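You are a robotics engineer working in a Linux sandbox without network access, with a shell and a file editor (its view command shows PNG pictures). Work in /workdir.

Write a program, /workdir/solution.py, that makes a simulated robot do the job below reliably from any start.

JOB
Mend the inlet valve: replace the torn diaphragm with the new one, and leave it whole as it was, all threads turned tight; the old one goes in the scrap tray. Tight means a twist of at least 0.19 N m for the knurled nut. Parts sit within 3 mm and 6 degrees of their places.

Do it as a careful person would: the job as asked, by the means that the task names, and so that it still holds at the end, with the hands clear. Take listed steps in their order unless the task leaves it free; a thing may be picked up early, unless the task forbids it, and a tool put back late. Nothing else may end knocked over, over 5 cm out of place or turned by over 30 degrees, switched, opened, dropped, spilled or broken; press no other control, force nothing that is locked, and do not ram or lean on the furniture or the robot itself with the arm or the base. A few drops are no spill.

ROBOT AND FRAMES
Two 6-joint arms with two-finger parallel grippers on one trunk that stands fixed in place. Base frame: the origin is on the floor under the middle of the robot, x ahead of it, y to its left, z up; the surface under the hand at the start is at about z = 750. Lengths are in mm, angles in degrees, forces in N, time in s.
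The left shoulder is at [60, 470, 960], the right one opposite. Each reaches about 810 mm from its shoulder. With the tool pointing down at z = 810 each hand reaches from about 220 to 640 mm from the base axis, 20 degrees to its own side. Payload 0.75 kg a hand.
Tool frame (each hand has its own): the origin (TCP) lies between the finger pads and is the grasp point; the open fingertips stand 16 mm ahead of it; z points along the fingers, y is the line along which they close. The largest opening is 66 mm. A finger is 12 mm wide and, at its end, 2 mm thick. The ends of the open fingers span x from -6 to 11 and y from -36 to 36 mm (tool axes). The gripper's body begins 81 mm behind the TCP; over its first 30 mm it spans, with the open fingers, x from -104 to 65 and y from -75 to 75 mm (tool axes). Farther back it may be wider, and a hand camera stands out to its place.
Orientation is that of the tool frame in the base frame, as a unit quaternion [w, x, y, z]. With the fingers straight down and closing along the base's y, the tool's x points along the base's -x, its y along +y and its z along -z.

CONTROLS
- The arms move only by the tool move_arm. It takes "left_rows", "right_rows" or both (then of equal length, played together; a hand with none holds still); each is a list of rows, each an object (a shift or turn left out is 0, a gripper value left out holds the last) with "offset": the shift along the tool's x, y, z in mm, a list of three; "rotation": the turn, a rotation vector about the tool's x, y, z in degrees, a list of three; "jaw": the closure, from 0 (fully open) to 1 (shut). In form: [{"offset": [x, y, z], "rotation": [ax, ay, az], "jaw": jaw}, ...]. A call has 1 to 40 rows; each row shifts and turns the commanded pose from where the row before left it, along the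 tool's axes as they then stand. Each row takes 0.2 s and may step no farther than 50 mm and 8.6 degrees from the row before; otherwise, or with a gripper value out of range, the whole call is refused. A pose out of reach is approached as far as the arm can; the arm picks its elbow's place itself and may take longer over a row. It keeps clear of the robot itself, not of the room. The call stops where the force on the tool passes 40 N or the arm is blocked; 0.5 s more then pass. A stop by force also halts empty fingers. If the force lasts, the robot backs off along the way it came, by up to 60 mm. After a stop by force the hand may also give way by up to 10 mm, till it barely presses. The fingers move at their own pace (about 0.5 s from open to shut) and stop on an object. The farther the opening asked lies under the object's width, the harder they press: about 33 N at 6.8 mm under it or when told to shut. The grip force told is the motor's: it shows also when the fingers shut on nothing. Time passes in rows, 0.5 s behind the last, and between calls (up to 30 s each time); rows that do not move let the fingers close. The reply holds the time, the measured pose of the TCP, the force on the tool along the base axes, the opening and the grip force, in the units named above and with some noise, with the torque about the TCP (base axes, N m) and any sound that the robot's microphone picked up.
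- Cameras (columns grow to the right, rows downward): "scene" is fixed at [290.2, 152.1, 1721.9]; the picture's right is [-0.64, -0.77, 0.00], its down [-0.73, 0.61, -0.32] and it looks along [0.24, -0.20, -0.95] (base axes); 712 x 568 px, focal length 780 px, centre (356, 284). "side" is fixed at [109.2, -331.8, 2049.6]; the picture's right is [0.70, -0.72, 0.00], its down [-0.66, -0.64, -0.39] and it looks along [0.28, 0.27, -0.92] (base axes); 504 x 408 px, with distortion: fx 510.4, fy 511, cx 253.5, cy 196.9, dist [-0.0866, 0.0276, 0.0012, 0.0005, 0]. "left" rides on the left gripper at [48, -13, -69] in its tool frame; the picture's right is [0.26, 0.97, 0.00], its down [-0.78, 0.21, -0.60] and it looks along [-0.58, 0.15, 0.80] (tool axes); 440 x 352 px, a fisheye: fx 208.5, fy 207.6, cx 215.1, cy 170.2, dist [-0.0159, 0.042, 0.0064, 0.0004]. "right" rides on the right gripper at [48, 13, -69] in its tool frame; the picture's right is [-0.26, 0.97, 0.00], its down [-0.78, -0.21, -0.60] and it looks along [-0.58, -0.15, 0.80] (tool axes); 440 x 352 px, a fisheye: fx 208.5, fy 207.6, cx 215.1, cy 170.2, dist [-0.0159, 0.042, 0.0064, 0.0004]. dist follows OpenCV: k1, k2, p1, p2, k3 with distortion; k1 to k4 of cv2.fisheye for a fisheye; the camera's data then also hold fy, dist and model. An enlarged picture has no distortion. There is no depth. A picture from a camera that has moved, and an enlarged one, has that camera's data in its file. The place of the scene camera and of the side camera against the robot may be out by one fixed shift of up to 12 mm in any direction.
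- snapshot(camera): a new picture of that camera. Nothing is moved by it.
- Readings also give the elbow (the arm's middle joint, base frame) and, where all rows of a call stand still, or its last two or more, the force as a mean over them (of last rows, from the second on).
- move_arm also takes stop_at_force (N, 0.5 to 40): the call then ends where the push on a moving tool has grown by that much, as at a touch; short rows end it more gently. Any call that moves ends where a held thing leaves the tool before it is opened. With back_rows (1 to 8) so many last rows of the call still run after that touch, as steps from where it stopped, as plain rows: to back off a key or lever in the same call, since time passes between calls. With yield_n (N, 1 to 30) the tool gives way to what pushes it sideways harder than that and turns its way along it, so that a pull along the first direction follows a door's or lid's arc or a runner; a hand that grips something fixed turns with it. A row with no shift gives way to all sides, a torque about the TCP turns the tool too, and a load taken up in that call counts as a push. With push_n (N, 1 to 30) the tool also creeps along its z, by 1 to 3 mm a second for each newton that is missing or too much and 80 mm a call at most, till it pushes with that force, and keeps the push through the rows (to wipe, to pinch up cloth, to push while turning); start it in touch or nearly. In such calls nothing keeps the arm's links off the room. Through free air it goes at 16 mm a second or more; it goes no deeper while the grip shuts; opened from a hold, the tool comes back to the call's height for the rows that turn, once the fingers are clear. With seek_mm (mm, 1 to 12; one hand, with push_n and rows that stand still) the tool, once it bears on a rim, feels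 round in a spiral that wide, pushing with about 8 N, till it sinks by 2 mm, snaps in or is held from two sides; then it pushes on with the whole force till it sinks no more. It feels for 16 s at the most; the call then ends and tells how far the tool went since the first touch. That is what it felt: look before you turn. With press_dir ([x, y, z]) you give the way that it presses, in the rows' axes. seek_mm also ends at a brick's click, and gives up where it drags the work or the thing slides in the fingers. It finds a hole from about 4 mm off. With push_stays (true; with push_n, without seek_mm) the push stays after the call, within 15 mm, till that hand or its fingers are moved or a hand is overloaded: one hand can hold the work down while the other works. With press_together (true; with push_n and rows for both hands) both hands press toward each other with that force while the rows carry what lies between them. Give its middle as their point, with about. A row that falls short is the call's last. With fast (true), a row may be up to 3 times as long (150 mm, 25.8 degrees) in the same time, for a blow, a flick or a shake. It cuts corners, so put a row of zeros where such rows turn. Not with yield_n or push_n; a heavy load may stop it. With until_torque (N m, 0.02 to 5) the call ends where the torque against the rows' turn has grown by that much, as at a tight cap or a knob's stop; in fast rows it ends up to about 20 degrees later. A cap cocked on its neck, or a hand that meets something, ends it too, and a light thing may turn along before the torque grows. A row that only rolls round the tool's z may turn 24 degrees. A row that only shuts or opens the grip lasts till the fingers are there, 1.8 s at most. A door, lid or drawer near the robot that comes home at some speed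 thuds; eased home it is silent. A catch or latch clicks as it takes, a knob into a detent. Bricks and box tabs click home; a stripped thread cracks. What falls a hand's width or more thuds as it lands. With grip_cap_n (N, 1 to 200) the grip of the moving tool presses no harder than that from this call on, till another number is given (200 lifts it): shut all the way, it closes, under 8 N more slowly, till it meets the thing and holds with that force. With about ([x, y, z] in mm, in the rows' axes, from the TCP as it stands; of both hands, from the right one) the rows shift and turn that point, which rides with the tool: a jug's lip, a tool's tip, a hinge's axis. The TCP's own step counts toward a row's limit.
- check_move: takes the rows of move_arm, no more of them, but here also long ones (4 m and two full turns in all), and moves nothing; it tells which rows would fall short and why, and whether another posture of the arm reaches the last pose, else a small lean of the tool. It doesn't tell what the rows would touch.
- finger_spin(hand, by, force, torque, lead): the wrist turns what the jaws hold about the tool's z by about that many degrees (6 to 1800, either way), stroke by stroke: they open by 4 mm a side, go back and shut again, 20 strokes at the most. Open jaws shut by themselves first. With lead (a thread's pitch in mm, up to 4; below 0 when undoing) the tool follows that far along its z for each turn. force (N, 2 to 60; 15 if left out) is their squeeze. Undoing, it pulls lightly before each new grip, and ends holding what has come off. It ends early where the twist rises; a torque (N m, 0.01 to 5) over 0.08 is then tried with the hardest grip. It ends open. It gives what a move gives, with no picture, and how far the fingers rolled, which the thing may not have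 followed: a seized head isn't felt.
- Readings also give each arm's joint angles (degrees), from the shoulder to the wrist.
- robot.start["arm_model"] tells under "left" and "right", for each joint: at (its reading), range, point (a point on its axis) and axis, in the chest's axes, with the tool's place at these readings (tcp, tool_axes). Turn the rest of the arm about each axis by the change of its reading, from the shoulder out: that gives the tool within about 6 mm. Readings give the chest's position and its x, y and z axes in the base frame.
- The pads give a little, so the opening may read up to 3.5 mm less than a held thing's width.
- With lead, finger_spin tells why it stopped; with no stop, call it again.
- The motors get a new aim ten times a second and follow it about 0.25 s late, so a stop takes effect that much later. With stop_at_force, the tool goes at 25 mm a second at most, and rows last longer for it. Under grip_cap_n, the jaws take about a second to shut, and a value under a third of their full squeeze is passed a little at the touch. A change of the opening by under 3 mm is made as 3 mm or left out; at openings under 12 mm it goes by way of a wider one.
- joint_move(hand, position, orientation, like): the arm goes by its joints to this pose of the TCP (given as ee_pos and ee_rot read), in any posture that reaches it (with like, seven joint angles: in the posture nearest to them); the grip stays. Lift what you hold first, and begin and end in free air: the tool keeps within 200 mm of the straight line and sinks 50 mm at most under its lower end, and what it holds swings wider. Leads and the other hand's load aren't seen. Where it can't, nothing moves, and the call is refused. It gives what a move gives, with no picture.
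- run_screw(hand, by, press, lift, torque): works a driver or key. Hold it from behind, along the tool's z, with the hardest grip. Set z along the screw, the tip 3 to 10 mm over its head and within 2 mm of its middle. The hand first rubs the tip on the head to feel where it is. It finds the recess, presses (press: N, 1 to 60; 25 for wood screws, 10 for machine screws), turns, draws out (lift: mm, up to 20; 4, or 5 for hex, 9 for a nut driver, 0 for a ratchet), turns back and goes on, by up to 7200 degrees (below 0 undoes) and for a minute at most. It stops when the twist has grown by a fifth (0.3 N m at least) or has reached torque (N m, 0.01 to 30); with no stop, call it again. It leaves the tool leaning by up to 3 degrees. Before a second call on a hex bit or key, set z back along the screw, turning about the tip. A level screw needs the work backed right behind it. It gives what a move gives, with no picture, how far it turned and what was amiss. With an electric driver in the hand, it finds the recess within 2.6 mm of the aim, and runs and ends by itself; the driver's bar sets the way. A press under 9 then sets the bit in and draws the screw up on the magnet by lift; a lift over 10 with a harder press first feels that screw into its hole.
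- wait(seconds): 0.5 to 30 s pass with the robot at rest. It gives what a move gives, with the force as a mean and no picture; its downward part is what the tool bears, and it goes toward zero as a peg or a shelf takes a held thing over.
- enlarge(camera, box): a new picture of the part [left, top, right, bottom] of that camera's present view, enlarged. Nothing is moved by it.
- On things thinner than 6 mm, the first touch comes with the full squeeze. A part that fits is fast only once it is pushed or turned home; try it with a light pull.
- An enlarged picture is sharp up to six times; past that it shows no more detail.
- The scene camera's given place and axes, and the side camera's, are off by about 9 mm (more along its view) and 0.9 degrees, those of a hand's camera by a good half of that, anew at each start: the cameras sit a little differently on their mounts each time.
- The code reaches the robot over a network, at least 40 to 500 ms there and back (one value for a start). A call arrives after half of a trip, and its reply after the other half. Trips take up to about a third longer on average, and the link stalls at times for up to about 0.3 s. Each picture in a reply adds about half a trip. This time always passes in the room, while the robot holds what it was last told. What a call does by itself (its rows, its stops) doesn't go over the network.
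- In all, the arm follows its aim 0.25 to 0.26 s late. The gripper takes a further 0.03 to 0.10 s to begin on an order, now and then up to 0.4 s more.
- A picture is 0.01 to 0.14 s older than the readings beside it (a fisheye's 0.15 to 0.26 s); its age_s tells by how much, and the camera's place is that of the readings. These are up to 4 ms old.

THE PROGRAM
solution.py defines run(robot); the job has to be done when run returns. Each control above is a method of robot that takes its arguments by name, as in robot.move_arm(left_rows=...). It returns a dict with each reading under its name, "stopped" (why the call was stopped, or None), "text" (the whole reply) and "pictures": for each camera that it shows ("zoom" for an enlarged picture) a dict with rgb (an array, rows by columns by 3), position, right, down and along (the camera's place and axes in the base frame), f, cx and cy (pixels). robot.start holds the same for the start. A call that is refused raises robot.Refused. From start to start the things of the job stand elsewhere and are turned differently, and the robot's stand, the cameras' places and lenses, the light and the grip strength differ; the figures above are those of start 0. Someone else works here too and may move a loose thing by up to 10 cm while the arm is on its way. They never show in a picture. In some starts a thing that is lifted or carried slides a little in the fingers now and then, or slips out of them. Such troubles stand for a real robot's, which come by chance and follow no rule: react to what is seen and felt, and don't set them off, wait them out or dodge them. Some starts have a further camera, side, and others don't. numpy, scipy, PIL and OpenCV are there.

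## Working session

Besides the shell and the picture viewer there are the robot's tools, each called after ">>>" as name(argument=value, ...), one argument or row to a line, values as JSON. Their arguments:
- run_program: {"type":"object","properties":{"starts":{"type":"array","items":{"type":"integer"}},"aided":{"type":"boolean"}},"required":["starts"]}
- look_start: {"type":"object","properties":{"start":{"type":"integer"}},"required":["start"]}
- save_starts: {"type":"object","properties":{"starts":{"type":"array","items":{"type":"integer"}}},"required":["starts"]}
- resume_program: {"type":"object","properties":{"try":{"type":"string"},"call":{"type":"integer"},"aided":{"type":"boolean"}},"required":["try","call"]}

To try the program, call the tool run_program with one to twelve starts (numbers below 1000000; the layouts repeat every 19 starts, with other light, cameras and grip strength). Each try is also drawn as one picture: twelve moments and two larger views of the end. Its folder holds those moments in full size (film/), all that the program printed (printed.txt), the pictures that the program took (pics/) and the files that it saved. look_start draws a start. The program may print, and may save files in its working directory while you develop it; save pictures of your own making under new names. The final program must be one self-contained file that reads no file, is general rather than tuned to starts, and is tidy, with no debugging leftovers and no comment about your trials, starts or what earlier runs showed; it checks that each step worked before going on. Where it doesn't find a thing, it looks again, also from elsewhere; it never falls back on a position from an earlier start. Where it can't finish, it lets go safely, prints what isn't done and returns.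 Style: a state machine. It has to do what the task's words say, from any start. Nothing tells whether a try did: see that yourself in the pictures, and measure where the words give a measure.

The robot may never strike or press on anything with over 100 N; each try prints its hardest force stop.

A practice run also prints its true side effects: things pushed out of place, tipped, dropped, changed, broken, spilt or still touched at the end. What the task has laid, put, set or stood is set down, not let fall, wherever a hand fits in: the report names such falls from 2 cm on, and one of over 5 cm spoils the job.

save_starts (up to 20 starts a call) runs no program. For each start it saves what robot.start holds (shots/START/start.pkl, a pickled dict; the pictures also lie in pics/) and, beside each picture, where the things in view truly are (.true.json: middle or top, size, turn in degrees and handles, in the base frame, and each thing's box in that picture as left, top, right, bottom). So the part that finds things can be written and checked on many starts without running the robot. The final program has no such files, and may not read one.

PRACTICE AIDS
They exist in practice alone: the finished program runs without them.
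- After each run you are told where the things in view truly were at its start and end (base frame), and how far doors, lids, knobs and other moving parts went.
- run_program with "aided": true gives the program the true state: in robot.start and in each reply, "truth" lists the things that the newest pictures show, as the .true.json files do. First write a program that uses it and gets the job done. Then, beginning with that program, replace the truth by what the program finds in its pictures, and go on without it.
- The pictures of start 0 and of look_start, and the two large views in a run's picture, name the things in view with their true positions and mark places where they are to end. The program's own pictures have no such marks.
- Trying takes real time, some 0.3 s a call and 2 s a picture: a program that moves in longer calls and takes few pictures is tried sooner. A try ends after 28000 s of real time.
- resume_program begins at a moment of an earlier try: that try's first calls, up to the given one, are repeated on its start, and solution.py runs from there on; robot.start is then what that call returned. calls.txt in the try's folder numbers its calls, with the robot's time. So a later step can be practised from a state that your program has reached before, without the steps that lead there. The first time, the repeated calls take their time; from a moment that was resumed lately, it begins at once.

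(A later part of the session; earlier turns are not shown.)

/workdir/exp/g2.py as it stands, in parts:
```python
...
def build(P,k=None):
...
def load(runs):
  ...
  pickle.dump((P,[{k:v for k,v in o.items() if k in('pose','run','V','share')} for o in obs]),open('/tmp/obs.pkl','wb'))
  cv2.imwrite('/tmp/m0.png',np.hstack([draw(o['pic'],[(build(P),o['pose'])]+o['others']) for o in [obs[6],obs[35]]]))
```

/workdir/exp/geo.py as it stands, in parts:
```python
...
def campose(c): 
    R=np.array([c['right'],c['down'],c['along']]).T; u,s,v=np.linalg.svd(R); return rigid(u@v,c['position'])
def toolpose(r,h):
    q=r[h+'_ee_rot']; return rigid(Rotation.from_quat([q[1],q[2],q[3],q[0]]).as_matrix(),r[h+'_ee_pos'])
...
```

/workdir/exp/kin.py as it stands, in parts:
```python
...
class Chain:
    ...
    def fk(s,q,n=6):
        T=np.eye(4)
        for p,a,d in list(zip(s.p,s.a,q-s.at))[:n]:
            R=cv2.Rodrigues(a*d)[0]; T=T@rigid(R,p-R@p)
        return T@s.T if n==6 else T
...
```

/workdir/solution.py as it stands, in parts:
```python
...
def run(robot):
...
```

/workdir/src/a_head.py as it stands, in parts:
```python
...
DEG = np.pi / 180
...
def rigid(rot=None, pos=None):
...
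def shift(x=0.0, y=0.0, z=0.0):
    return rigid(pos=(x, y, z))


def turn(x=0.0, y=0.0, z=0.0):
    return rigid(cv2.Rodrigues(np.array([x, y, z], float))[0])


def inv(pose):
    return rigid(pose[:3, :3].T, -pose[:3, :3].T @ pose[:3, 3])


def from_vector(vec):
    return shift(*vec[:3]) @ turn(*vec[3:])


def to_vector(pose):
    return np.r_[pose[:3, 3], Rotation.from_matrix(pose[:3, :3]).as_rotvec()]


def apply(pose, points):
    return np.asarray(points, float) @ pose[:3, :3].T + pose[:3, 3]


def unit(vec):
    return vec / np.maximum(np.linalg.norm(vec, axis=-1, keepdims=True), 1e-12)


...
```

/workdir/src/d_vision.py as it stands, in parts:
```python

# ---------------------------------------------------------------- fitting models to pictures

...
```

```bash
cd /workdir/exp; export OMP_NUM_THREADS=1; cat > kin2.py <<'E'
from kin import *
P,O=pickle.load(open('/tmp/obs.pkl','rb')); obs=load(('004_start0','004_start4'))
np.set_printoptions(precision=2,suppress=True,linewidth=170)
U=np.array([1,1,1,DEG,DEG,DEG])
for run in('004_start0','004_start4'):
    s=pickle.load(open(f'/workdir/runs/{run}/log.pkl','rb'))[0][1]; ch=Chain(s['arm_model']['right'],[0,0,960])
    oo=[(o,k) for o,k in zip(obs,O) if o['run']==run]
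    Q=[];C=[];D=[]
    for o,k in oo:
        r=o['e'][1]; q=np.radians(np.array(r['right_joint angles'])[[0,1,3,4,5,6]]); T=toolpose(r,'right')
        q2=least_squares(lambda x:np.r_[to_vector(inv(ch.fk(x))@T)/U/[.1,.1,.1,.04,.04,.04],(x-q)/DEG/.04],q).x
        Q.append(q2);C.append(k['pose'])
    mount=oo[0][0]['mount'];V=oo[0][0]['V']
    def res(x):
        out=[]
        for q,c in zip(Q,C):
            dq=x[:6]*DEG
            s1=np.sin(q[1]+11.3*DEG); s2=np.sin(q[1]+q[2]); s3=np.sin(q[1]+q[2]+q[4])
            dq=dq+np.array([0,x[18]*s1+x[19]*s2,x[20]*s2,0,x[21]*s3,0])*DEG+(q-Q[-1])*x[22:28]*.01
            T=inv(V@from_vector(x[12:18]*U))@ch.fk(q+dq)@from_vector(x[6:12]*U)@mount@c
            out.append(to_vector(shift(z=-90)@T@shift(z=90))/U)
        return np.array(out)
    for mode in(0,1,2):
        sig=np.r_[[3]*6,4,4,4,.5,.5,.5,.5,.5,.5,.1,.1,.5,[3 if mode else .001]*4,[3 if mode>1 else .001]*6]
        f=least_squares(lambda x:np.r_[(res(x)/[.3,.3,.3,.1,.1,.1]).ravel(),x/sig],np.zeros(28),loss='soft_l1')
        R=res(f.x); print(run,mode,'rms',R.std(0),'\n  dq',f.x[:6],'mount',f.x[6:12],'V',f.x[12:18],'g',f.x[18:22],'sc',f.x[22:])
        if mode==1 and run[-1]=='0': print(np.c_[R,np.array(Q)/DEG][:22])
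E
python3 kin2.py
```

```text
004_start0 0 rms [1.47 0.6  0.27 0.11 0.06 0.12] 
  dq [-0.48 -0.18 -0.04  4.02 -2.32  1.25] mount [ 5.4   0.59 -2.88 -0.27  0.11  0.03] V [-10.27   0.52  -0.     0.17  -0.07   0.38] g [-0.  0.  0. -0.] sc [ 0. -0. -0. -0.  0.  0.]
004_start0 1 rms [1.36 0.64 0.19 0.11 0.06 0.12] 
  dq [-0.56 -0.26 -2.74  4.11 -2.36  1.27] mount [ 5.4   0.46 -3.33 -0.26  0.09  0.03] V [-9.6   0.5  -0.01  0.09 -0.06  0.27] g [-0.15  0.17  2.85 -0.12] sc [-0.  0. -0. -0.  0.  0.]
[[  0.09  -0.08   0.01   0.09  -0.04  -0.04  43.23  30.99  73.39  -7.71  58.08  65.02]
 [  0.05  -0.32  -0.37   0.07  -0.05  -0.1   48.05  34.35  65.58 -20.31  75.28  74.41]
 [ -0.01   0.08  -0.01  -0.01   0.08   0.02  40.92  26.73  72.77  -9.62  76.65  24.46]
 [ -0.14  -0.1    0.09   0.48  -0.01  -0.02  41.44  36.63  58.63 -14.75  70.41  27.9 ]
 [ -0.14   0.03   0.04  -0.11   0.12   0.12  31.37  29.3   69.8    7.15  75.97  15.6 ]
 [  0.35  -0.1   -0.07   0.08  -0.03  -0.    45.62  34.53  61.8  -12.34  89.37  36.83]
 [ -0.07  -0.22  -0.05  -0.04   0.03  -0.01  35.91  32.34  61.94  -3.78  81.07  33.84]
 [ -0.2   -0.37  -0.32   0.04   0.06  -0.01  44.28  23.43  80.65  -5.2   57.51  38.83]
 [ -0.26  -0.13   0.03  -0.02   0.1    0.05  30.72  23.45  76.4   11.52  76.88  45.92]
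 [ -0.12  -0.24   0.23  -0.05   0.11  -0.02  31.29  23.93  76.4    7.2   76.29  60.09]
 [  0.05  -0.35  -0.17   0.03   0.06  -0.09  43.98  20.21  84.85 -11.66  54.53  62.82]
 [  2.07   2.34   0.44   0.06  -0.09  -0.12  39.41  53.46  24.66 -13.91 105.48  22.24]
 [ -0.15  -0.02   0.03   0.06  -0.02   0.03  37.48  43.5   44.   -15.01  97.82  64.28]
 [ -0.11   0.02   0.16   0.15   0.02   0.1   41.38  42.74  51.49 -20.63  92.9   63.91]
 [ -0.08  -0.23  -0.25   0.02   0.06  -0.03  40.63  29.57  72.57   1.3   72.02  60.14]
 [ -0.06   0.14   0.08  -0.03  -0.02  -0.02  39.69  38.74  58.51 -19.88  78.71  41.17]
 [  0.12   0.07   0.07   0.02  -0.01  -0.03  34.16  38.88  56.19  -2.97  86.93  52.35]
 [ -0.52   0.45   0.24   0.04  -0.14   0.16  43.41  48.46  32.39 -10.22  99.02  66.2 ]
 [  0.12  -0.05   0.37   0.16  -0.    -0.01  43.28  25.93  80.33 -15.34  71.4   58.07]
 [  7.37   2.6   -0.15  -0.09   0.02  -0.53  35.17  58.5   14.88  -2.28 106.46  55.32]
 [  0.04   0.28   0.     0.02  -0.02   0.04  36.14  44.78  50.98  -0.12  86.42  56.12]
 [ -0.03  -0.09  -0.05   0.03   0.03   0.03  39.14  37.39  63.67  -1.62  78.46  58.19]]
004_start0 2 rms [1.3  0.66 0.18 0.09 0.06 0.12] 
  dq [-0.62 -1.29 -1.59  4.05 -2.35  1.29] mount [ 5.37  0.47 -2.17 -0.26  0.11  0.03] V [-8.    0.48 -0.09  0.07 -0.12  0.19] g [ 0.62  0.24  2.08 -0.23] sc [ 0.02 -1.13 -0.55 -0.66 -0.56  0.03]
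004_start4 0 rms [0.17 0.17 0.22 0.06 0.06 0.05] 
  dq [-0.36 -0.53  0.14  0.09  2.95 -4.28] mount [ 1.5  -0.93  1.81 -0.24  0.81 -0.07] V [ 1.44 -6.05  1.57  0.65 -0.07 -0.13] g [-0. -0. -0.  0.] sc [-0. -0.  0. -0. -0. -0.]
004_start4 1 rms [0.16 0.21 0.15 0.05 0.07 0.05] 
  dq [-0.53  0.06  0.44  0.09  2.99 -4.32] mount [ 1.65 -0.7   2.1  -0.22  0.74 -0.07] V [ 1.04 -3.71  0.44  0.72 -0.08 -0.26] g [-0.34 -0.02 -0.77  0.02] sc [-0.  0.  0. -0.  0. -0.]
004_start4 2 rms [0.14 0.14 0.16 0.04 0.06 0.05] 
  dq [-0.69  0.79 -0.42  0.05  2.77 -4.33] mount [ 1.67 -0.77  0.67 -0.23  0.76 -0.07] V [ 0.32 -0.44  0.15  0.85  0.   -0.43] g [-1.    0.16 -0.31  0.19] sc [-1.19  0.87  0.54  0.11  0.74 -0.13]
```

```bash
cd /workdir
cat > src/e_chain.py <<'E'


# ---------------------------------------------------------------- one arm's kinematics

JOINTS = [0, 1, 3, 4, 5, 6]


class Chain:
    """The arm as its motors read it."""

    def __init__(self, model, chest):
        self.zero = np.radians(np.array(model['at'])[JOINTS])
        self.range = np.radians(np.array(model['range'])[JOINTS])
        self.points = apply(chest, np.array(model['point'])[JOINTS])
        self.axes = unit(np.array(model['axis'])[JOINTS] @ chest[:3, :3].T)
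        self.tool = chest @ rigid(Rotation.from_matrix(np.transpose(model['tool_axes'])).as_matrix(), model['tcp'])
        self.shoulder = self.points[1]

    def solve(self, angles):
        """The tool's pose, its Jacobian in base axes, and the elbow's place."""
        pose, points, axes = np.eye(4), [], []
        for point, axis, angle in zip(self.points, self.axes, angles - self.zero):
            points.append(pose[:3, :3] @ point + pose[:3, 3])
            axes.append(pose[:3, :3] @ axis)
            rot = cv2.Rodrigues(axis * angle)[0]
            pose = pose @ rigid(rot, point - rot @ point)
        pose = pose @ self.tool
        return pose, np.hstack([np.cross(axes, pose[:3, 3] - points), axes]).T, points[2]

    def pose(self, angles):
        return self.solve(angles)[0]

    def angles(self, pose, near):
        """The joint angles for a pose, sought from near; None where there are none."""
        angles = np.array(near, float)
        for _ in range(40):
            now, slopes, _ = self.solve(angles)
            miss = pose_gap(now, pose)
            if np.abs(miss * [1, 1, 1, 300, 300, 300]).max() < 0.01:
                return angles
            step = np.linalg.solve(slopes + 1e-9 * np.eye(6), miss)
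            angles += step * min(1.0, 0.3 / np.abs(step).max())
            angles[2] = max(angles[2], 13 * DEG)
        return None


def pose_gap(start, end):
    """The shift and the turn that lead from start to end, in base axes."""
    return np.r_[end[:3, 3] - start[:3, 3], cv2.Rodrigues(end[:3, :3] @ start[:3, :3].T)[0].ravel()]
E
cat > /tmp/t.py <<'E'

import pickle
def toolpose(r,h):
    q=r[h+'_ee_rot']; return rigid(Rotation.from_quat([q[1],q[2],q[3],q[0]]).as_matrix(),r[h+'_ee_pos'])
def run(robot):
    r=robot.start; h='right'; ch=Chain(r['arm_model'][h],shift(0,0,960)); log=[]
    S={'cmd':toolpose(r,h),'q':ch.zero.copy()}
    def rows(poses):
        out=[]
        for T in poses:
            v=to_vector(inv(S['cmd'])@T); n=int(max(1,np.ceil(np.linalg.norm(v[:3])/40),np.ceil(np.linalg.norm(v[3:])/(8*DEG))))
            A=S['cmd']
            for i in range(1,n+1):
                B=A@from_vector(v*i/n); w=to_vector(inv(S['cmd'])@B); out.append({'offset':w[:3].tolist(),'rotation':np.degrees(w[3:]).tolist()}); S['cmd']=B
        return out
    def mv(tag,poses,**kw):
        r=robot.move_arm(right_rows=rows(poses),**kw); S['q']=ch.angles(S['cmd'],S['q']); log.append((tag,S['q'].copy(),S['cmd'].copy(),r)); return r
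    D=turn(y=np.pi)
    for P in ([430,-330,900],[520,-130,930]):
        mv('go',[shift(*P)@D])
        for j,st in ((0,.1),(1,.25),(2,.25),(3,.2),(4,.2),(5,.2)):
            for sg in [1]*6+[-1]*10+[1]*4:
                q=S['q'].copy(); q[j]+=sg*st*DEG; mv(('j',j),[ch.pose(q)])
    mv('go',[shift(430,-330,900)@D])
    for sg in (-1,1):
        for i in range(12): mv('z',[shift(z=sg*2.5*k)@S['cmd'] for k in(1,2)])
    for i in range(3):
        T=S['cmd']; q=Rotation.from_matrix(T[:3,:3]).as_quat()
        r=robot.joint_move(hand=h,position=(T[:3,3]+[0,0,3]).tolist(),orientation=[q[3],q[0],q[1],q[2]]); S['cmd']=shift(z=3)@T; S['q']=ch.angles(S['cmd'],S['q']); log.append(('jm',S['q'].copy(),S['cmd'].copy(),r))
        mv('still',[S['cmd']]*3)
    mv('go',[shift(520,-290,800)@D]); robot.move_arm(right_rows=[{'jaw':1}])
    r=mv('touch',[shift(520,-290,800-4*k)@D for k in range(1,11)],stop_at_force=8); print(r['text'])
    mv('still',[S['cmd']]*3)
    r=mv('push',[S['cmd']]*10,push_n=10); print(r['text'])
    mv('still',[S['cmd']]*3)
    mv('up',[shift(z=40)@S['cmd']])
    pickle.dump((robot.start,log),open('log.pkl','wb'))
E
cat src/a_head.py src/e_chain.py /tmp/t.py > solution.py
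```

```text
(no output)
```

>>> run_program(
  starts=[0,3],
)

```text
start 0: the program ran to its end; ended at 272 s after 280 calls; force stops 0; side effects: none; picture: runs/005_start0/film.png
truly, at the start (base frame, mm): inlet valve body middle [527.0, -127.0, 816.0], turned -110.0 degrees; new diaphragm middle [475.0, -358.0, 770.0], turned -3.0 degrees; valve bonnet middle [527.0, -127.0, 832.0], turned -110.0 degrees; solenoid coil middle [516.0, -123.0, 839.0], turned -110.0 degrees; yoke plate middle [527.0, -127.0, 857.0], turned -110.0 degrees; coil plug middle [494.0, -114.0, 842.0], turned -110.0 degrees; knurled nut middle [540.0, -91.0, 869.0], turned -110.0 degrees; knurled nut middle [514.0, -162.0, 869.0], turned -110.0 degrees; inlet scrap top [448.0, 134.0, 763.0], turned -89.0 degrees; scrap tray middle [448.0, 134.0, 770.0], turned -89.0 degrees; inlet valve parts board middle [510.0, -80.0, 754.0], turned -89.0 degrees
truly, at the end (base frame, mm): inlet valve body middle [527.0, -127.0, 816.0], turned -110.0 degrees; new diaphragm middle [475.0, -358.0, 770.0], turned -3.0 degrees; valve bonnet middle [527.0, -127.0, 832.0], turned -110.0 degrees; solenoid coil middle [517.0, -123.0, 839.0], turned -110.0 degrees; yoke plate middle [527.0, -127.0, 857.0], turned -110.0 degrees; coil plug middle [494.0, -114.0, 842.0], turned -110.0 degrees; knurled nut middle [541.0, -91.0, 869.0], turned -110.0 degrees; knurled nut middle [514.0, -162.0, 869.0], turned -110.0 degrees; inlet scrap top [448.0, 134.0, 763.0], turned -89.0 degrees; inlet valve parts board middle [510.0, -80.0, 754.0], turned -89.0 degrees; teal napkin middle [620.0, -555.0, 769.0], its own corners [[691.0, -563.0, 752.0], [665.0, -637.0, 751.0], [624.0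, -586.0, 799.0], [642.0, -472.0, 751.0]], 26% lying open; scrap tray middle [448.0, 134.0, 770.0], turned -89.0 degrees
t: 265.9
left_ee_pos: [282.7, 56.5, 1048.8]
left_ee_rot: [-0.004, 0.003, 1.0, 0.008]
left_wrist_force: [-1.8, 4.1, -2.6]
left_moment: [-0.21, -0.15, 0.01]
left_opening: 66.1
left_grip_force: 0.1
left_joint angles: [61.7, 23.8, 0.0, 58.9, 0.0, 98.3, 61.4]
left_elbow: [143.0, 315.0, 1209.9]
right_ee_pos: [519.3, -292.3, 773.4]
right_ee_rot: [-0.004, 0.0, 1.0, -0.002]
right_wrist_force: [-2.9, -1.8, 1.0]
right_moment: [0.1, -0.24, 0.04]
right_opening: 0.0
right_grip_force: 23.8
right_joint angles: [21.2, 42.4, 0.0, 81.8, 0.0, 56.4, 21.1]
right_elbow: [289.9, -381.1, 1142.1]
right joints allow a turn about the tool's z of: [150.0, -190.0]
chest position: [-0.1, 0.1, 959.8]
chest axes: [[1.0, 0.0, 0.0001], [0.0, 1.0, -0.0001], [-0.0001, 0.0001, 1.0]]
stopped in row 9 (right hand): the force on the tool changed by as much as was asked; the commanded pose now lies on the row's line, as far along as the tool got
t: 269.9
left_ee_pos: [282.7, 56.5, 1048.8]
left_ee_rot: [-0.004, 0.003, 1.0, 0.008]
left_wrist_force: [-2.1, 3.5, -3.1]
left_mean force: [-1.76, 3.55, -2.5]
left_moment: [-0.19, -0.18, 0.01]
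left_opening: 66.1
left_grip_force: 0.1
left_joint angles: [61.7, 23.8, 0.0, 58.9, 0.0, 98.3, 61.4]
left_elbow: [143.0, 315.0, 1209.9]
right_ee_pos: [520.7, -291.7, 773.3]
right_ee_rot: [0.0, 0.0, 1.0, 0.0]
right_wrist_force: [-10.9, -3.8, 12.4]
right_mean force: [-8.85, -3.37, 12.28]
right_moment: [0.0, 0.09, 0.04]
right_opening: 0.0
right_grip_force: 23.0
right_joint angles: [21.1, 42.4, 0.0, 81.8, 0.0, 55.9, 21.1]
right_elbow: [289.9, -381.1, 1142.1]
right joints allow a turn about the tool's z of: [150.0, -190.0]
chest position: [-0.3, 0.1, 959.8]
chest axes: [[1.0, 0.0, 0.0003], [0.0, 1.0, -0.0001], [-0.0003, 0.0001, 1.0]]

start 3: the program ran to its end; ended at 285 s after 280 calls; force stops 0; side effects: none; picture: runs/005_start3/film.png
truly, at the start (base frame, mm): inlet valve body middle [486.0, -199.0, 816.0], turned -98.0 degrees; new diaphragm middle [536.0, -370.0, 770.0], turned 50.0 degrees; valve bonnet middle [486.0, -199.0, 832.0], turned -98.0 degrees; spacer ring middle [486.0, -199.0, 819.0], turned -98.0 degrees; solenoid coil middle [475.0, -197.0, 839.0], turned -98.0 degrees; yoke plate middle [486.0, -199.0, 857.0], turned -98.0 degrees; coil plug middle [451.0, -194.0, 842.0], turned -98.0 degrees; knurled nut middle [491.0, -161.0, 869.0], turned -98.0 degrees; knurled nut middle [481.0, -236.0, 869.0], turned -98.0 degrees; inlet scrap top [443.0, 84.0, 763.0], turned -87.0 degrees; scrap tray middle [443.0, 84.0, 770.0], turned -87.0 degrees; inlet valve parts board middle [514.0, -128.0, 754.0], turned -87.0 degrees; teal napkin middle [669.0, -556.0, 769.0], its own corners [[741.0, -564.0, 752.0], [715.0, -637.0, 751.0], [674.0, -586.0, 799.0], [692.0, -472.0, 751.0]], 26% lying open
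truly, at the end (base frame, mm): inlet valve body middle [486.0, -199.0, 816.0], turned -98.0 degrees; new diaphragm middle [536.0, -370.0, 770.0], turned 50.0 degrees; valve bonnet middle [486.0, -199.0, 832.0], turned -98.0 degrees; spacer ring middle [486.0, -199.0, 819.0], turned -98.0 degrees; solenoid coil middle [475.0, -197.0, 839.0], turned -98.0 degrees; yoke plate middle [486.0, -199.0, 858.0], turned -98.0 degrees; coil plug middle [452.0, -194.0, 842.0], turned -98.0 degrees; knurled nut middle [492.0, -161.0, 869.0], turned -98.0 degrees; knurled nut middle [481.0, -236.0, 869.0], turned -69.0 degrees; inlet scrap top [443.0, 84.0, 763.0], turned -87.0 degrees; inlet valve parts board middle [514.0, -128.0, 754.0], turned -87.0 degrees; teal napkin middle [669.0, -556.0, 769.0], its own corners [[741.0, -564.0, 752.0], [715.0, -637.0, 751.0], [674.0, -586.0, 799.0], [692.0, -472.0, 751.0]], 26% lying open; scrap tray middle [443.0, 84.0, 770.0], turned -87.0 degrees; inlet valve leaflet middle [823.0, -13.0, 883.0], turned -83.0 degrees
t: 278.1
left_ee_pos: [286.8, 22.3, 1040.0]
left_ee_rot: [-0.004, 0.003, 1.0, 0.007]
left_wrist_force: [3.8, -8.0, 4.0]
left_moment: [0.24, 0.17, -0.02]
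left_opening: 66.0
left_grip_force: 0.0
left_joint angles: [63.1, 32.3, 0.0, 46.6, 0.0, 102.0, 62.8]
left_elbow: [155.0, 281.9, 1182.0]
right_ee_pos: [515.2, -289.8, 787.8]
right_ee_rot: [-0.005, -0.006, 1.0, -0.003]
right_wrist_force: [-5.4, -1.8, 0.9]
right_moment: [0.23, -0.19, 0.06]
right_opening: 0.0
right_grip_force: 24.2
right_joint angles: [21.6, 40.4, 0.0, 82.4, -0.1, 57.9, 20.9]
right_elbow: [282.9, -382.0, 1150.2]
right joints allow a turn about the tool's z of: [150.0, -190.0]
chest position: [-0.2, -0.0, 960.1]
chest axes: [[1.0, 0.0, 0.0001], [0.0, 1.0, 0.0], [-0.0001, 0.0, 1.0]]
stopped in row 5 (right hand): the force on the tool changed by as much as was asked; the commanded pose now lies on the row's line, as far along as the tool got
t: 282.2
left_ee_pos: [286.8, 22.3, 1040.0]
left_ee_rot: [-0.004, 0.003, 1.0, 0.007]
left_wrist_force: [3.9, -8.0, 4.6]
left_mean force: [4.06, -8.02, 4.35]
left_moment: [0.18, 0.2, -0.01]
left_opening: 66.0
left_grip_force: 0.1
left_joint angles: [63.1, 32.3, 0.0, 46.6, 0.0, 102.0, 62.8]
left_elbow: [155.0, 281.9, 1182.0]
right_ee_pos: [517.4, -288.8, 787.3]
right_ee_rot: [-0.001, -0.015, 1.0, 0.0]
right_wrist_force: [-6.8, -4.2, 12.6]
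right_mean force: [-9.24, -3.88, 11.35]
right_moment: [0.83, 0.08, 0.39]
right_opening: 0.0
right_grip_force: 24.7
right_joint angles: [21.6, 40.5, 0.0, 82.2, 0.1, 57.4, 19.8]
right_elbow: [282.8, -381.9, 1148.9]
right joints allow a turn about the tool's z of: [150.0, -190.0]
chest position: [-0.4, -0.0, 960.1]
chest axes: [[1.0, 0.0, 0.0003], [0.0, 1.0, 0.0], [-0.0003, 0.0, 1.0]]
```

```bash
cd /workdir/exp; export OMP_NUM_THREADS=1; cat > fr.py <<'E'
from geo import *
exec(open('/workdir/src/e_chain.py').read())
np.set_printoptions(precision=2,suppress=True,linewidth=170)
def qfit(ch,r,h='right'):
    chest=rigid(np.array(r['chest axes']).T,r['chest position'])
    q0=np.radians(np.array(r[h+'_joint angles'])[JOINTS]); T,J,el=ch.solve(q0)
    Je=np.zeros((3,6)); 
    for j in (0,1): d=q0.copy(); d[j]+=1e-4; Je[:,j]=(ch.solve(d)[2]-el)/1e-4
    A=np.vstack([J/np.array([.1,.1,.1,1e-3,1e-3,1e-3])[:,None],np.eye(6)/(0.04*DEG),Je/.1])
    b=np.r_[pose_gap(T,toolpose(r,h))/[.1,.1,.1,1e-3,1e-3,1e-3],np.zeros(6),(np.array(r[h+'_elbow'])-el)/.1]
    return q0+np.linalg.lstsq(A,b,rcond=None)[0]
if __name__=='__main__':
  for run in('005_start0','005_start3'):
    s,L=pickle.load(open(f'/workdir/runs/{run}/log.pkl','rb')); ch=Chain(s['arm_model']['right'],shift(0,0,960))
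    E=[];Tq=[];Q=[]
    for tag,qc,Tc,r in L:
        q=qfit(ch,r); J=ch.solve(q)[1]; E.append((qc-q)/DEG); Q.append(q/DEG); Tq.append(J.T@np.r_[np.array(r['right_wrist_force'])/1000,r['right_moment']])
    E=np.array(E);Tq=np.array(Tq);Q=np.array(Q)
    for blk in(0,1):
      for j in range(6):
        i0=1+blk*121+j*20
        if run[-1]=='0' and blk==1 or j in(1,2) and blk==0: print(run,blk,'j',j,'e',E[i0:i0+20,j],'\n                tau',Tq[i0:i0+20,j])
    for i in range(242,len(L)):
        if run[-1]=='0': print(L[i][0],E[i],Tq[i],to_vector(inv(rigid(pos=L[i][2][:3,3]))@rigid(pos=toolpose(L[i][3],'right')[:3,3]))[:3])
E
python3 fr.py
```

```text
005_start0 0 j 1 e [ 0.43  0.27  0.23  0.41  0.5   0.35  0.01 -0.24 -0.5  -0.75 -0.89 -0.97 -0.97 -1.03 -1.02 -1.09 -0.63 -0.37 -0.12  0.14] 
                tau [-1.22  0.12 -0.66 -0.76 -1.02 -0.77 -0.87  0.24  0.19  0.76  0.73  0.95  1.77  1.51  1.51  1.57  0.45  0.2   0.44 -0.26]
005_start0 0 j 2 e [ 0.1   0.18  0.31  0.02  0.25  0.35  0.1  -0.15 -0.37 -0.39 -0.52 -0.48 -0.3  -0.57 -0.34 -0.47 -0.21  0.    0.13  0.06] 
                tau [-1.09 -2.24 -2.24 -1.4  -1.75 -1.25 -0.15  0.24  3.13  1.85  1.87  2.83  1.05  2.74  3.66  2.63  1.25 -1.86  0.41 -2.69]
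005_start0 1 j 0 e [-0.08  0.03  0.13  0.16  0.06  0.15 -0.01 -0.11 -0.21 -0.3  -0.15 -0.07 -0.13 -0.19 -0.26 -0.25 -0.15 -0.05  0.05  0.07] 
                tau [-0.24  0.22  0.08  0.12 -0.44  0.04  0.2  -0.28  0.28  0.04 -0.04 -0.28 -0.26  0.17  0.11 -0.14 -0.07  0.17  0.18 -0.41]
005_start0 1 j 1 e [-0.37 -0.3   0.3  -0.42  0.23 -0.09 -0.61 -0.84 -0.86 -1.33 -1.37 -1.69 -2.11 -2.37 -2.59 -2.49 -2.18 -1.74 -1.51 -1.19] 
                tau [-2.67  0.34 -3.12  1.66 -3.07 -0.61  2.93  0.41 -2.44  2.52 -1.26  2.46  2.53  3.05 -1.71 -0.3  -2.48 -2.27  0.28 -0.37]
005_start0 1 j 2 e [ 0.75  1.16  0.3   0.21  0.55 -0.36 -0.32  1.32  1.33  2.25  1.37  1.49  2.21  0.79  1.37  1.3   1.56  0.65  1.38  0.53] 
                tau [-2.43  1.9  -4.48 -4.78 -1.76 -5.11  0.43  4.07  3.91  0.71 -3.06  3.2   4.44 -4.35 -0.29  3.69 -1.6  -4.68  2.19 -4.57]
005_start0 1 j 3 e [-0.04  0.13  0.35  0.25  0.15  0.34  0.14 -0.06 -0.25 -0.05 -0.25 -0.09 -0.29  0.07 -0.14 -0.33 -0.13  0.07  0.26  0.14] 
                tau [-0.22  0.04 -0.15 -0.14 -0.22 -0.09 -0.14 -0.06  0.13  0.16  0.04  0.13  0.26  0.01 -0.06  0.13  0.19  0.16  0.2  -0.1 ]
005_start0 1 j 4 e [-0.9  -0.26 -0.97 -0.77 -0.65 -1.1  -0.91 -1.27 -1.3  -1.36 -1.27 -0.96 -1.23 -1.18 -0.94 -1.02 -0.44 -0.33 -0.13 -1.01] 
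                tau [-1.96 -4.39  0.69  1.54 -0.28  2.89 -2.93  2.91  0.38  1.61 -0.14 -1.64  2.67  1.54 -1.24 -1.45 -4.05 -2.66 -2.87  2.62]
005_start0 1 j 5 e [ 0.21  0.02  0.22  0.1   0.31  0.13 -0.08 -0.27 -0.15 -0.35 -0.17 -0.37 -0.19 -0.39 -0.21 -0.41 -0.17  0.02 -0.05  0.15] 
                tau [ 0.   -0.01 -0.   -0.   -0.02 -0.06 -0.02  0.01  0.03 -0.    0.02  0.01  0.02  0.02  0.04  0.02  0.05 -0.02 -0.   -0.02]
go [-0.21 -1.01  0.54 -0.18 -0.11 -0.27] [ 0.16  0.21 -3.6  -0.05 -2.36 -0.04] [ 1.   2.5 -4.6]
z [-0.2  -0.51  0.26 -0.25 -0.11 -0.15] [ 0.03 -0.37 -3.87 -0.1  -2.19 -0.03] [-0.3  2.1 -2.3]
z [-0.2  -0.06  0.42 -0.24 -0.17 -0.01] [ 0.1  -1.2  -2.45 -0.06 -0.9  -0.02] [1.  2.5 1.6]
z [-0.21  0.43  0.42 -0.26 -0.16 -0.05] [ 0.06 -1.22 -1.26 -0.07 -0.07 -0.01] [1.5 2.9 5. ]
z [-0.18  0.57  0.3  -0.27 -0.26  0.07] [ 0.08 -1.43 -0.96 -0.12  0.18 -0.05] [0.9 2.6 5.3]
z [-0.12  0.49  0.43 -0.29 -0.24  0.06] [-0.09 -1.8  -1.8  -0.08 -0.19  0.02] [1.7 2.5 5.4]
z [-0.15  0.46  0.31 -0.26 -0.08  0.08] [-0.11 -1.85 -1.88 -0.15 -0.24 -0.07] [1.7 2.6 4.4]
z [-0.13  0.52  0.34 -0.27 -0.1   0.05] [-0.31 -1.62 -1.59 -0.21 -0.16 -0.02] [2.  2.5 4.9]
z [-0.12  0.42  0.23 -0.27 -0.09  0.06] [-0.1  -1.8  -1.46 -0.11 -0.   -0.02] [1.1 2.2 4.1]
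z [-0.1   0.66  0.2  -0.29 -0.11  0.07] [ 0.17 -1.81 -1.81 -0.08 -0.24 -0.09] [1.4 2.2 5.3]
z [-0.09  0.58  0.14 -0.32 -0.05  0.08] [ 0.14 -1.86 -1.74 -0.04 -0.18 -0.02] [1.2 2.2 4.6]
z [-0.11  0.71  0.08 -0.29  0.    0.07] [-0.11 -1.95 -1.6  -0.15 -0.04 -0.06] [1.3 2.2 5.4]
z [-0.12  0.73  0.18 -0.29 -0.22  0.06] [-0.13 -1.25 -1.39 -0.17 -0.19 -0.06] [1.1 2.2 5.9]
z [-0.11  0.11 -0.11 -0.29  0.25  0.07] [-0.01 -0.    0.82 -0.09  0.3  -0.04] [-0.2  1.6  0.2]
z [-0.12 -0.49 -0.37 -0.31  0.2   0.07] [ 0.1   1.68  2.07 -0.12  0.42 -0.07] [-3.3  0.7 -4.8]
z [-0.12 -0.93 -0.41 -0.26  0.14  0.06] [-0.1   2.76  1.58 -0.13 -0.35 -0.05] [-4.3 -0.  -7.9]
z [-0.13 -0.82 -0.58 -0.27  0.24  0.05] [-0.01  2.96  1.7  -0.06 -0.33  0.01] [-4.6 -0.  -8.2]
z [-0.11 -0.98 -0.56 -0.34  0.28  0.14] [ 0.24  2.96  2.02  0.02 -0.11 -0.01] [-4.7  0.2 -9.1]
z [-0.05 -0.86 -0.57 -0.29  0.2   0.15] [-0.02  3.04  1.7  -0.1  -0.36 -0.04] [-4.5 -0.4 -8.3]
z [ 0.03 -0.89 -0.53 -0.38  0.28  0.19] [ 0.14  2.61  1.44  0.01 -0.4  -0.02] [-3.8 -0.4 -8.6]
z [-0.01 -0.78 -0.62 -0.38  0.25  0.17] [ 0.12  2.54  1.75  0.01 -0.14 -0.01] [-4.2 -0.3 -8.2]
z [-0.06 -0.95 -0.5  -0.31  0.24  0.18] [-0.12  2.27  0.98 -0.11 -0.57 -0.03] [-3.8 -0.1 -8.7]
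z [-0.01 -0.71 -0.81 -0.38  0.36  0.21] [ 0.1   2.95  1.83 -0.01 -0.29 -0.01] [-4.7 -0.4 -8.6]
z [-0.03 -0.92 -0.44 -0.37  0.18  0.2 ] [ 0.12  2.64  1.43  0.07 -0.46  0.03] [-3.4  0.1 -8.2]
z [-0.02 -0.88 -0.61 -0.36  0.32  0.2 ] [ 0.01  3.12  1.87 -0.05 -0.37 -0.02] [-3.7 -0.1 -8.7]
jm [-0.01 -1.14 -0.87 -0.1   0.4   0.16] [-0.05  1.9   1.53  0.08 -0.04  0.02] [ -4.9  -1.4 -11.8]
still [-0.02 -1.14 -0.88 -0.04  0.4   0.15] [-0.03  1.83  1.65  0.08  0.05  0.01] [ -4.9  -1.5 -11.8]
jm [-0.02 -1.39 -0.98 -0.02  0.35  0.15] [-0.11  2.74  1.51  0.03 -0.48  0.01] [ -5.8  -1.9 -13.9]
still [-0.02 -1.39 -0.98 -0.02  0.35  0.15] [ 0.17  2.68  1.78  0.22 -0.28  0.06] [ -5.8  -1.9 -13.9]
jm [-0.03 -1.53 -0.93 -0.02  0.45  0.14] [ 0.13  2.28  1.17  0.18 -0.49  0.04] [ -5.1  -1.6 -14.8]
still [-0.06 -1.43 -0.91 -0.03  0.41  0.18] [ 0.    2.19  0.29  0.06 -1.   -0.  ] [ -5.2  -1.4 -13.9]
go [ 0.34 -0.34 -0.71 -0.04 -0.31  0.33] [-0.02  1.59  4.4  -0.1   2.81 -0.07] [-5.1 -4.8 -6.2]
touch [ 0.21  1.49  0.14  0.02 -2.13  0.21] [-0.27 -0.13  0.73 -0.12  0.41 -0.04] [-0.7 -2.3 13.4]
still [ 0.21  1.49  0.14  0.02 -2.13  0.21] [ 0.08 -0.47  0.73 -0.08  0.52 -0.05] [-0.7 -2.3 13.4]
push [ 0.22  1.49  0.11 -0.   -1.63  0.22] [ 0.23 -3.89  1.26  0.07  2.39 -0.04] [ 0.7 -1.7 13.3]
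still [ 0.22  1.49  0.11 -0.   -1.63  0.22] [-0.03 -4.07  0.77  0.03  2.14  0.03] [ 0.7 -1.7 13.3]
up [ 0.22 -0.64 -0.19 -0.11 -1.16  0.3 ] [-0.48  2.75  1.73 -0.17  0.04  0.01] [-6.1 -3.9 -6.1]
005_start3 0 j 1 e [ 0.14  0.39  0.23  0.32  0.5   0.16 -0.1  -0.26 -0.51 -0.76 -1.01 -1.17 -0.96 -1.22 -1.21 -1.12 -0.84 -0.59 -0.35 -0.1 ] 
                tau [-0.07 -1.1  -0.07 -1.09 -0.97  0.21 -0.14  0.22  0.58  1.09  0.64  1.11  0.96  1.36  1.28  1.13  0.09  0.31  0.23 -0.19]
005_start3 0 j 2 e [ 0.02  0.24  0.23  0.37  0.3   0.34  0.02 -0.22 -0.47 -0.44 -0.35 -0.31 -0.26 -0.44 -0.14 -0.38 -0.12  0.09  0.35  0.33] 
                tau [-2.54  0.1  -2.78 -0.78 -2.24 -2.31  1.27  1.56  2.55  3.14  3.11  2.96  3.47  2.59  2.78  2.73  0.78 -0.16 -0.6  -2.07]
```

```bash
cd /workdir/exp; export OMP_NUM_THREADS=1; cat > fr2.py <<'E'
from fr import *
run='005_start0'
s,L=pickle.load(open(f'/workdir/runs/{run}/log.pkl','rb')); ch=Chain(s['arm_model']['right'],shift(0,0,960))
for i in list(range(162,182))+list(range(202,212))+list(range(81,101)):
    tag,qc,Tc,r=L[i]; q=qfit(ch,r)
    print(i,tag[1],'qc',qc[[0,1,2,4]]/DEG,'q',q[[0,1,2,4]]/DEG,'gap',pose_gap(Tc,toolpose(r,'right'))[:3],r['right_wrist_force'],r['t'])
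E
python3 fr2.py
```

```text
162 2 qc [36.46 52.34 31.47 96.48] q [36.46 53.43 30.72 96.95] gap [-0.21  0.21 -7.21] [11.0, 8.3, 1.4] 152.3
163 2 qc [36.46 52.34 31.72 96.48] q [36.48 53.62 30.57 97.2 ] gap [-0.02  0.25 -6.71] [-5.3, -5.4, -3.1] 153.2
164 2 qc [36.46 52.34 31.98 96.48] q [36.46 53.23 31.67 96.51] gap [ 0.08  0.29 -7.42] [18.0, 12.7, 3.2] 154.1
165 2 qc [36.46 52.34 32.23 96.48] q [36.45 53.2  32.02 96.49] gap [ 0.08  0.03 -7.53] [18.6, 13.6, 3.5] 155.0
166 2 qc [36.46 52.34 32.48 96.48] q [36.45 53.24 31.94 96.54] gap [ 0.79  0.48 -6.25] [6.8, 5.3, -0.1] 155.9
167 2 qc [36.46 52.33 32.73 96.47] q [36.47 53.06 33.09 96.05] gap [-0.   -0.17 -9.07] [20.4, 15.2, 2.7] 156.8
168 2 qc [36.46 52.33 32.49 96.47] q [36.46 53.22 32.81 96.29] gap [ -0.71  -0.61 -10.45] [0.8, 0.4, -3.0] 157.8
169 2 qc [36.46 52.33 32.24 96.47] q [36.49 53.62 30.91 97.46] gap [-0.41 -0.16 -5.74] [-13.6, -10.3, -4.8] 158.7
170 2 qc [36.46 52.33 31.99 96.47] q [36.49 53.65 30.66 97.51] gap [-0.51 -0.2  -6.13] [-12.0, -9.0, -5.6] 159.6
171 2 qc [36.46 52.33 31.74 96.47] q [36.47 53.78 29.5  98.04] gap [ 0.2  -0.04 -2.62] [-3.2, -1.1, 0.3] 160.5
172 2 qc [36.46 52.33 31.5  96.47] q [36.48 53.6  30.13 97.3 ] gap [ 0.21  0.33 -5.52] [12.4, 8.5, 2.6] 161.4
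173 2 qc [36.46 52.33 31.25 96.47] q [36.47 53.78 29.76 97.54] gap [-0.27 -0.2  -6.72] [-10.2, -6.8, -4.9] 162.3
174 2 qc [36.46 52.32 31.   96.47] q [36.36 53.74 28.79 98.03] gap [ 0.45 -0.63 -2.63] [-16.4, -12.3, -4.9] 163.2
175 2 qc [36.46 52.32 30.75 96.47] q [36.52 53.6  29.96 96.78] gap [ 0.38  0.34 -8.63] [17.0, 13.1, 3.5] 164.1
176 2 qc [36.46 52.32 30.51 96.47] q [36.49 53.79 29.14 97.42] gap [-0.19 -0.08 -7.44] [2.7, 2.7, -0.7] 165.3
177 2 qc [36.46 52.32 30.26 96.46] q [36.44 53.78 28.96 97.57] gap [-0.46 -1.09 -7.75] [-11.4, -9.1, -5.4] 166.2
178 2 qc [36.46 52.32 30.51 96.46] q [36.48 53.78 28.95 97.55] gap [ 0.01 -0.27 -6.44] [7.0, 4.9, 1.6] 167.1
179 2 qc [36.46 52.32 30.76 96.46] q [36.52 53.54 30.11 96.74] gap [ 0.09  0.25 -8.84] [20.4, 15.7, 2.3] 168.0
180 2 qc [36.46 52.32 31.02 96.46] q [36.47 53.78 29.63 97.42] gap [-0.03 -0.42 -7.33] [-5.7, -4.3, -3.9] 169.0
181 2 qc [36.46 52.31 31.27 96.46] q [36.48 53.4  30.74 96.68] gap [ 0.15  0.11 -8.13] [19.4, 13.6, 3.0] 169.9
202 4 qc [36.46 52.31 31.26 96.67] q [36.5  53.7  29.54 97.57] gap [ 0.91  0.63 -4.96] [7.9, 6.4, 0.7] 189.5
203 4 qc [36.46 52.31 31.26 96.87] q [36.48 53.44 30.65 97.13] gap [ 0.38  0.14 -8.17] [18.8, 14.0, 2.8] 190.4
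204 4 qc [36.46 52.31 31.26 97.07] q [36.49 53.68 29.96 98.04] gap [-0.56 -0.04 -6.77] [-3.4, -1.7, -1.3] 191.4
205 4 qc [36.46 52.31 31.26 97.27] q [36.5  53.76 29.96 98.04] gap [-0.    0.37 -7.49] [-7.0, -6.0, -5.0] 192.3
206 4 qc [36.46 52.31 31.26 97.47] q [36.5  53.67 30.08 98.11] gap [ 0.16  0.49 -7.3 ] [0.7, 1.1, -2.0] 193.2
207 4 qc [36.46 52.31 31.26 97.67] q [36.47 53.77 29.53 98.77] gap [ 0.42  0.1  -5.41] [-13.1, -9.5, -5.5] 194.2
208 4 qc [36.46 52.31 31.26 97.47] q [36.48 53.65 29.76 98.37] gap [ 0.26  0.39 -5.5 ] [12.1, 10.8, 3.2] 195.1
209 4 qc [36.46 52.31 31.26 97.27] q [36.46 53.79 29.44 98.54] gap [ 0.1  -0.23 -5.09] [-12.7, -10.0, -4.4] 196.0
210 4 qc [36.46 52.31 31.26 97.07] q [36.49 53.79 29.37 98.36] gap [-0.06  0.06 -4.78] [-1.0, -0.2, -1.1] 196.9
211 4 qc [36.46 52.31 31.26 96.87] q [36.48 53.8  29.36 98.23] gap [-0.12 -0.16 -4.78] [-5.2, -4.2, -0.3] 197.8
81 4 qc [ 20.73  13.71 103.57  62.98] q [ 20.73  13.54 103.57  62.97] gap [0.07 0.59 1.1 ] [-1.4, -0.4, 0.6] 76.5
82 4 qc [ 20.73  13.71 103.57  63.18] q [ 20.73  13.54 103.57  62.97] gap [0.72 0.84 1.1 ] [1.0, -0.4, 0.2] 77.4
83 4 qc [ 20.73  13.71 103.57  63.38] q [ 20.76  13.54 103.58  63.19] gap [0.28 1.49 1.09] [0.2, 0.0, 0.3] 78.4
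84 4 qc [ 20.73  13.71 103.57  63.58] q [ 20.76  13.54 103.58  63.19] gap [0.93 1.73 1.08] [4.8, 2.0, 1.4] 79.3
85 4 qc [ 20.73  13.71 103.56  63.78] q [ 20.74  13.52 103.57  63.42] gap [0.78 1.88 1.27] [0.7, 0.0, 0.6] 80.2
86 4 qc [ 20.73  13.71 103.56  63.98] q [ 20.75  13.55 103.57  63.89] gap [-0.07  1.73  1.05] [-1.3, -0.8, -0.2] 81.1
87 4 qc [ 20.73  13.71 103.56  63.78] q [ 20.75  13.55 103.56  63.97] gap [-0.92  1.38  1.06] [2.2, 1.0, 2.1] 82.0
88 4 qc [ 20.73  13.71 103.56  63.58] q [ 20.75  13.55 103.56  63.97] gap [-1.57  1.13  1.07] [-2.9, -0.9, 1.1] 82.9
89 4 qc [ 20.73  13.71 103.56  63.38] q [ 20.75  13.55 103.56  63.96] gap [-2.12  0.89  1.08] [-4.6, -1.7, 0.3] 83.8
90 4 qc [ 20.73  13.71 103.56  63.18] q [ 20.71  13.55 103.58  63.18] gap [-0.28  1.24  0.99] [4.2, -0.1, 2.3] 84.8
91 4 qc [ 20.73  13.71 103.56  62.98] q [ 20.71  13.55 103.57  63.16] gap [-0.83  0.99  0.99] [1.0, -0.9, 1.4] 85.7
92 4 qc [ 20.73  13.71 103.56  62.78] q [ 20.71  13.55 103.57  63.16] gap [-1.48  0.75  0.99] [-1.9, -0.7, 1.4] 86.6
93 4 qc [ 20.73  13.71 103.56  62.58] q [ 20.71  13.55 103.57  63.16] gap [-2.13  0.5   0.99] [-5.9, -1.3, -1.0] 87.5
94 4 qc [ 20.73  13.71 103.56  62.38] q [ 20.75  13.55 103.6   62.28] gap [-0.08  1.35  0.89] [4.1, 1.1, 2.1] 88.4
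95 4 qc [ 20.73  13.71 103.56  62.18] q [ 20.75  13.55 103.6   62.28] gap [-0.74  1.11  0.88] [-0.2, -0.1, 1.4] 89.4
96 4 qc [ 20.73  13.71 103.56  61.98] q [ 20.76  13.55 103.59  62.17] gap [-0.99  1.06  0.87] [-0.5, 0.0, 1.9] 90.3
97 4 qc [ 20.73  13.71 103.56  62.18] q [ 20.76  13.55 103.59  62.17] gap [-0.34  1.31  0.88] [1.1, 0.4, 2.1] 91.2
98 4 qc [ 20.73  13.71 103.56  62.38] q [ 20.75  13.54 103.59  62.1 ] gap [0.52 1.55 1.08] [4.2, 1.6, 1.2] 92.1
99 4 qc [ 20.73  13.71 103.56  62.58] q [ 20.72  13.54 103.6   62.29] gap [0.37 1.7  0.98] [-1.7, 0.4, 0.6] 93.0
100 4 qc [ 20.73  13.71 103.56  62.78] q [ 20.72  13.54 103.6   62.29] gap [1.02 1.95 0.98] [2.1, 1.4, 0.6] 93.9
```

```bash
cd /workdir
cd exp; cat > fi.py <<'E'
from geo import *
U=np.array([1,1,1,DEG,DEG,DEG])
run='004_start4';L=pickle.load(open(f'/workdir/runs/{run}/log.pkl','rb')); s=L[0][1]
mount=from_vector(np.array([1.5,-0.8,1.9,-.23,.78,-.07])*U)@inv(toolpose(s,'right'))@campose(s['pictures']['right'])
print(mount.round(4))
e=[e for e in L[1:] if e[0]=='jaw'][0]; pic=e[2]['pictures']['right']
out=[]
for y in(-33,33):
    X,Z=np.meshgrid(np.arange(-40,60,.2),np.arange(-90,30,.2)); p=apply(inv(mount),np.stack([X,X*0+y,Z],-1))
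    r=np.hypot(p[...,0],p[...,1]); th=np.arctan2(r,p[...,2]); k=pic['dist']; d=th*(1+k[0]*th**2+k[1]*th**4+k[2]*th**6+k[3]*th**8)/r
    im=cv2.remap(np.ascontiguousarray(pic['rgb'][...,::-1]),np.float32(pic['cx']-.5+pic['f']*d*p[...,0]),np.float32(pic['cy']-.5+pic['fy']*d*p[...,1]),cv2.INTER_CUBIC)
    im=(255*(im/255.)**.5).astype(np.uint8)
    for x in range(-40,60,10): cv2.line(im,((x+40)*5,0),((x+40)*5,600),(0,0,255) if x==0 else (255,255,0),1); cv2.putText(im,str(x),((x+40)*5,595),0,.4,(0,0,255))
    for z in range(-90,30,10): cv2.line(im,(0,(z+90)*5),(500,(z+90)*5),(0,0,255) if z==0 else (255,255,0),1); cv2.putText(im,str(z),(0,(z+90)*5),0,.4,(0,0,255))
    out.append(im)
a=cv2.imread('/workdir/shots/18/pics/000_scene.png')[0:360,0:260]; b=cv2.imread('/workdir/shots/8/pics/000_scene.png')[60:360,310:600]
g=lambda x:(255*(x/255.)**.5).astype(np.uint8)
cv2.imwrite('/tmp/m0.png',np.hstack(out+[g(cv2.resize(b,(580,600),interpolation=cv2.INTER_CUBIC))]))
E
python3 fi.py
```

```text
[[-2.52100e-01 -7.83400e-01 -5.68100e-01  4.80747e+01]
 [ 9.67700e-01 -2.04000e-01 -1.48100e-01  1.15399e+01]
 [ 1.00000e-04 -5.87100e-01  8.09500e-01 -6.81713e+01]
 [ 0.00000e+00  0.00000e+00  0.00000e+00  1.00000e+00]]
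```

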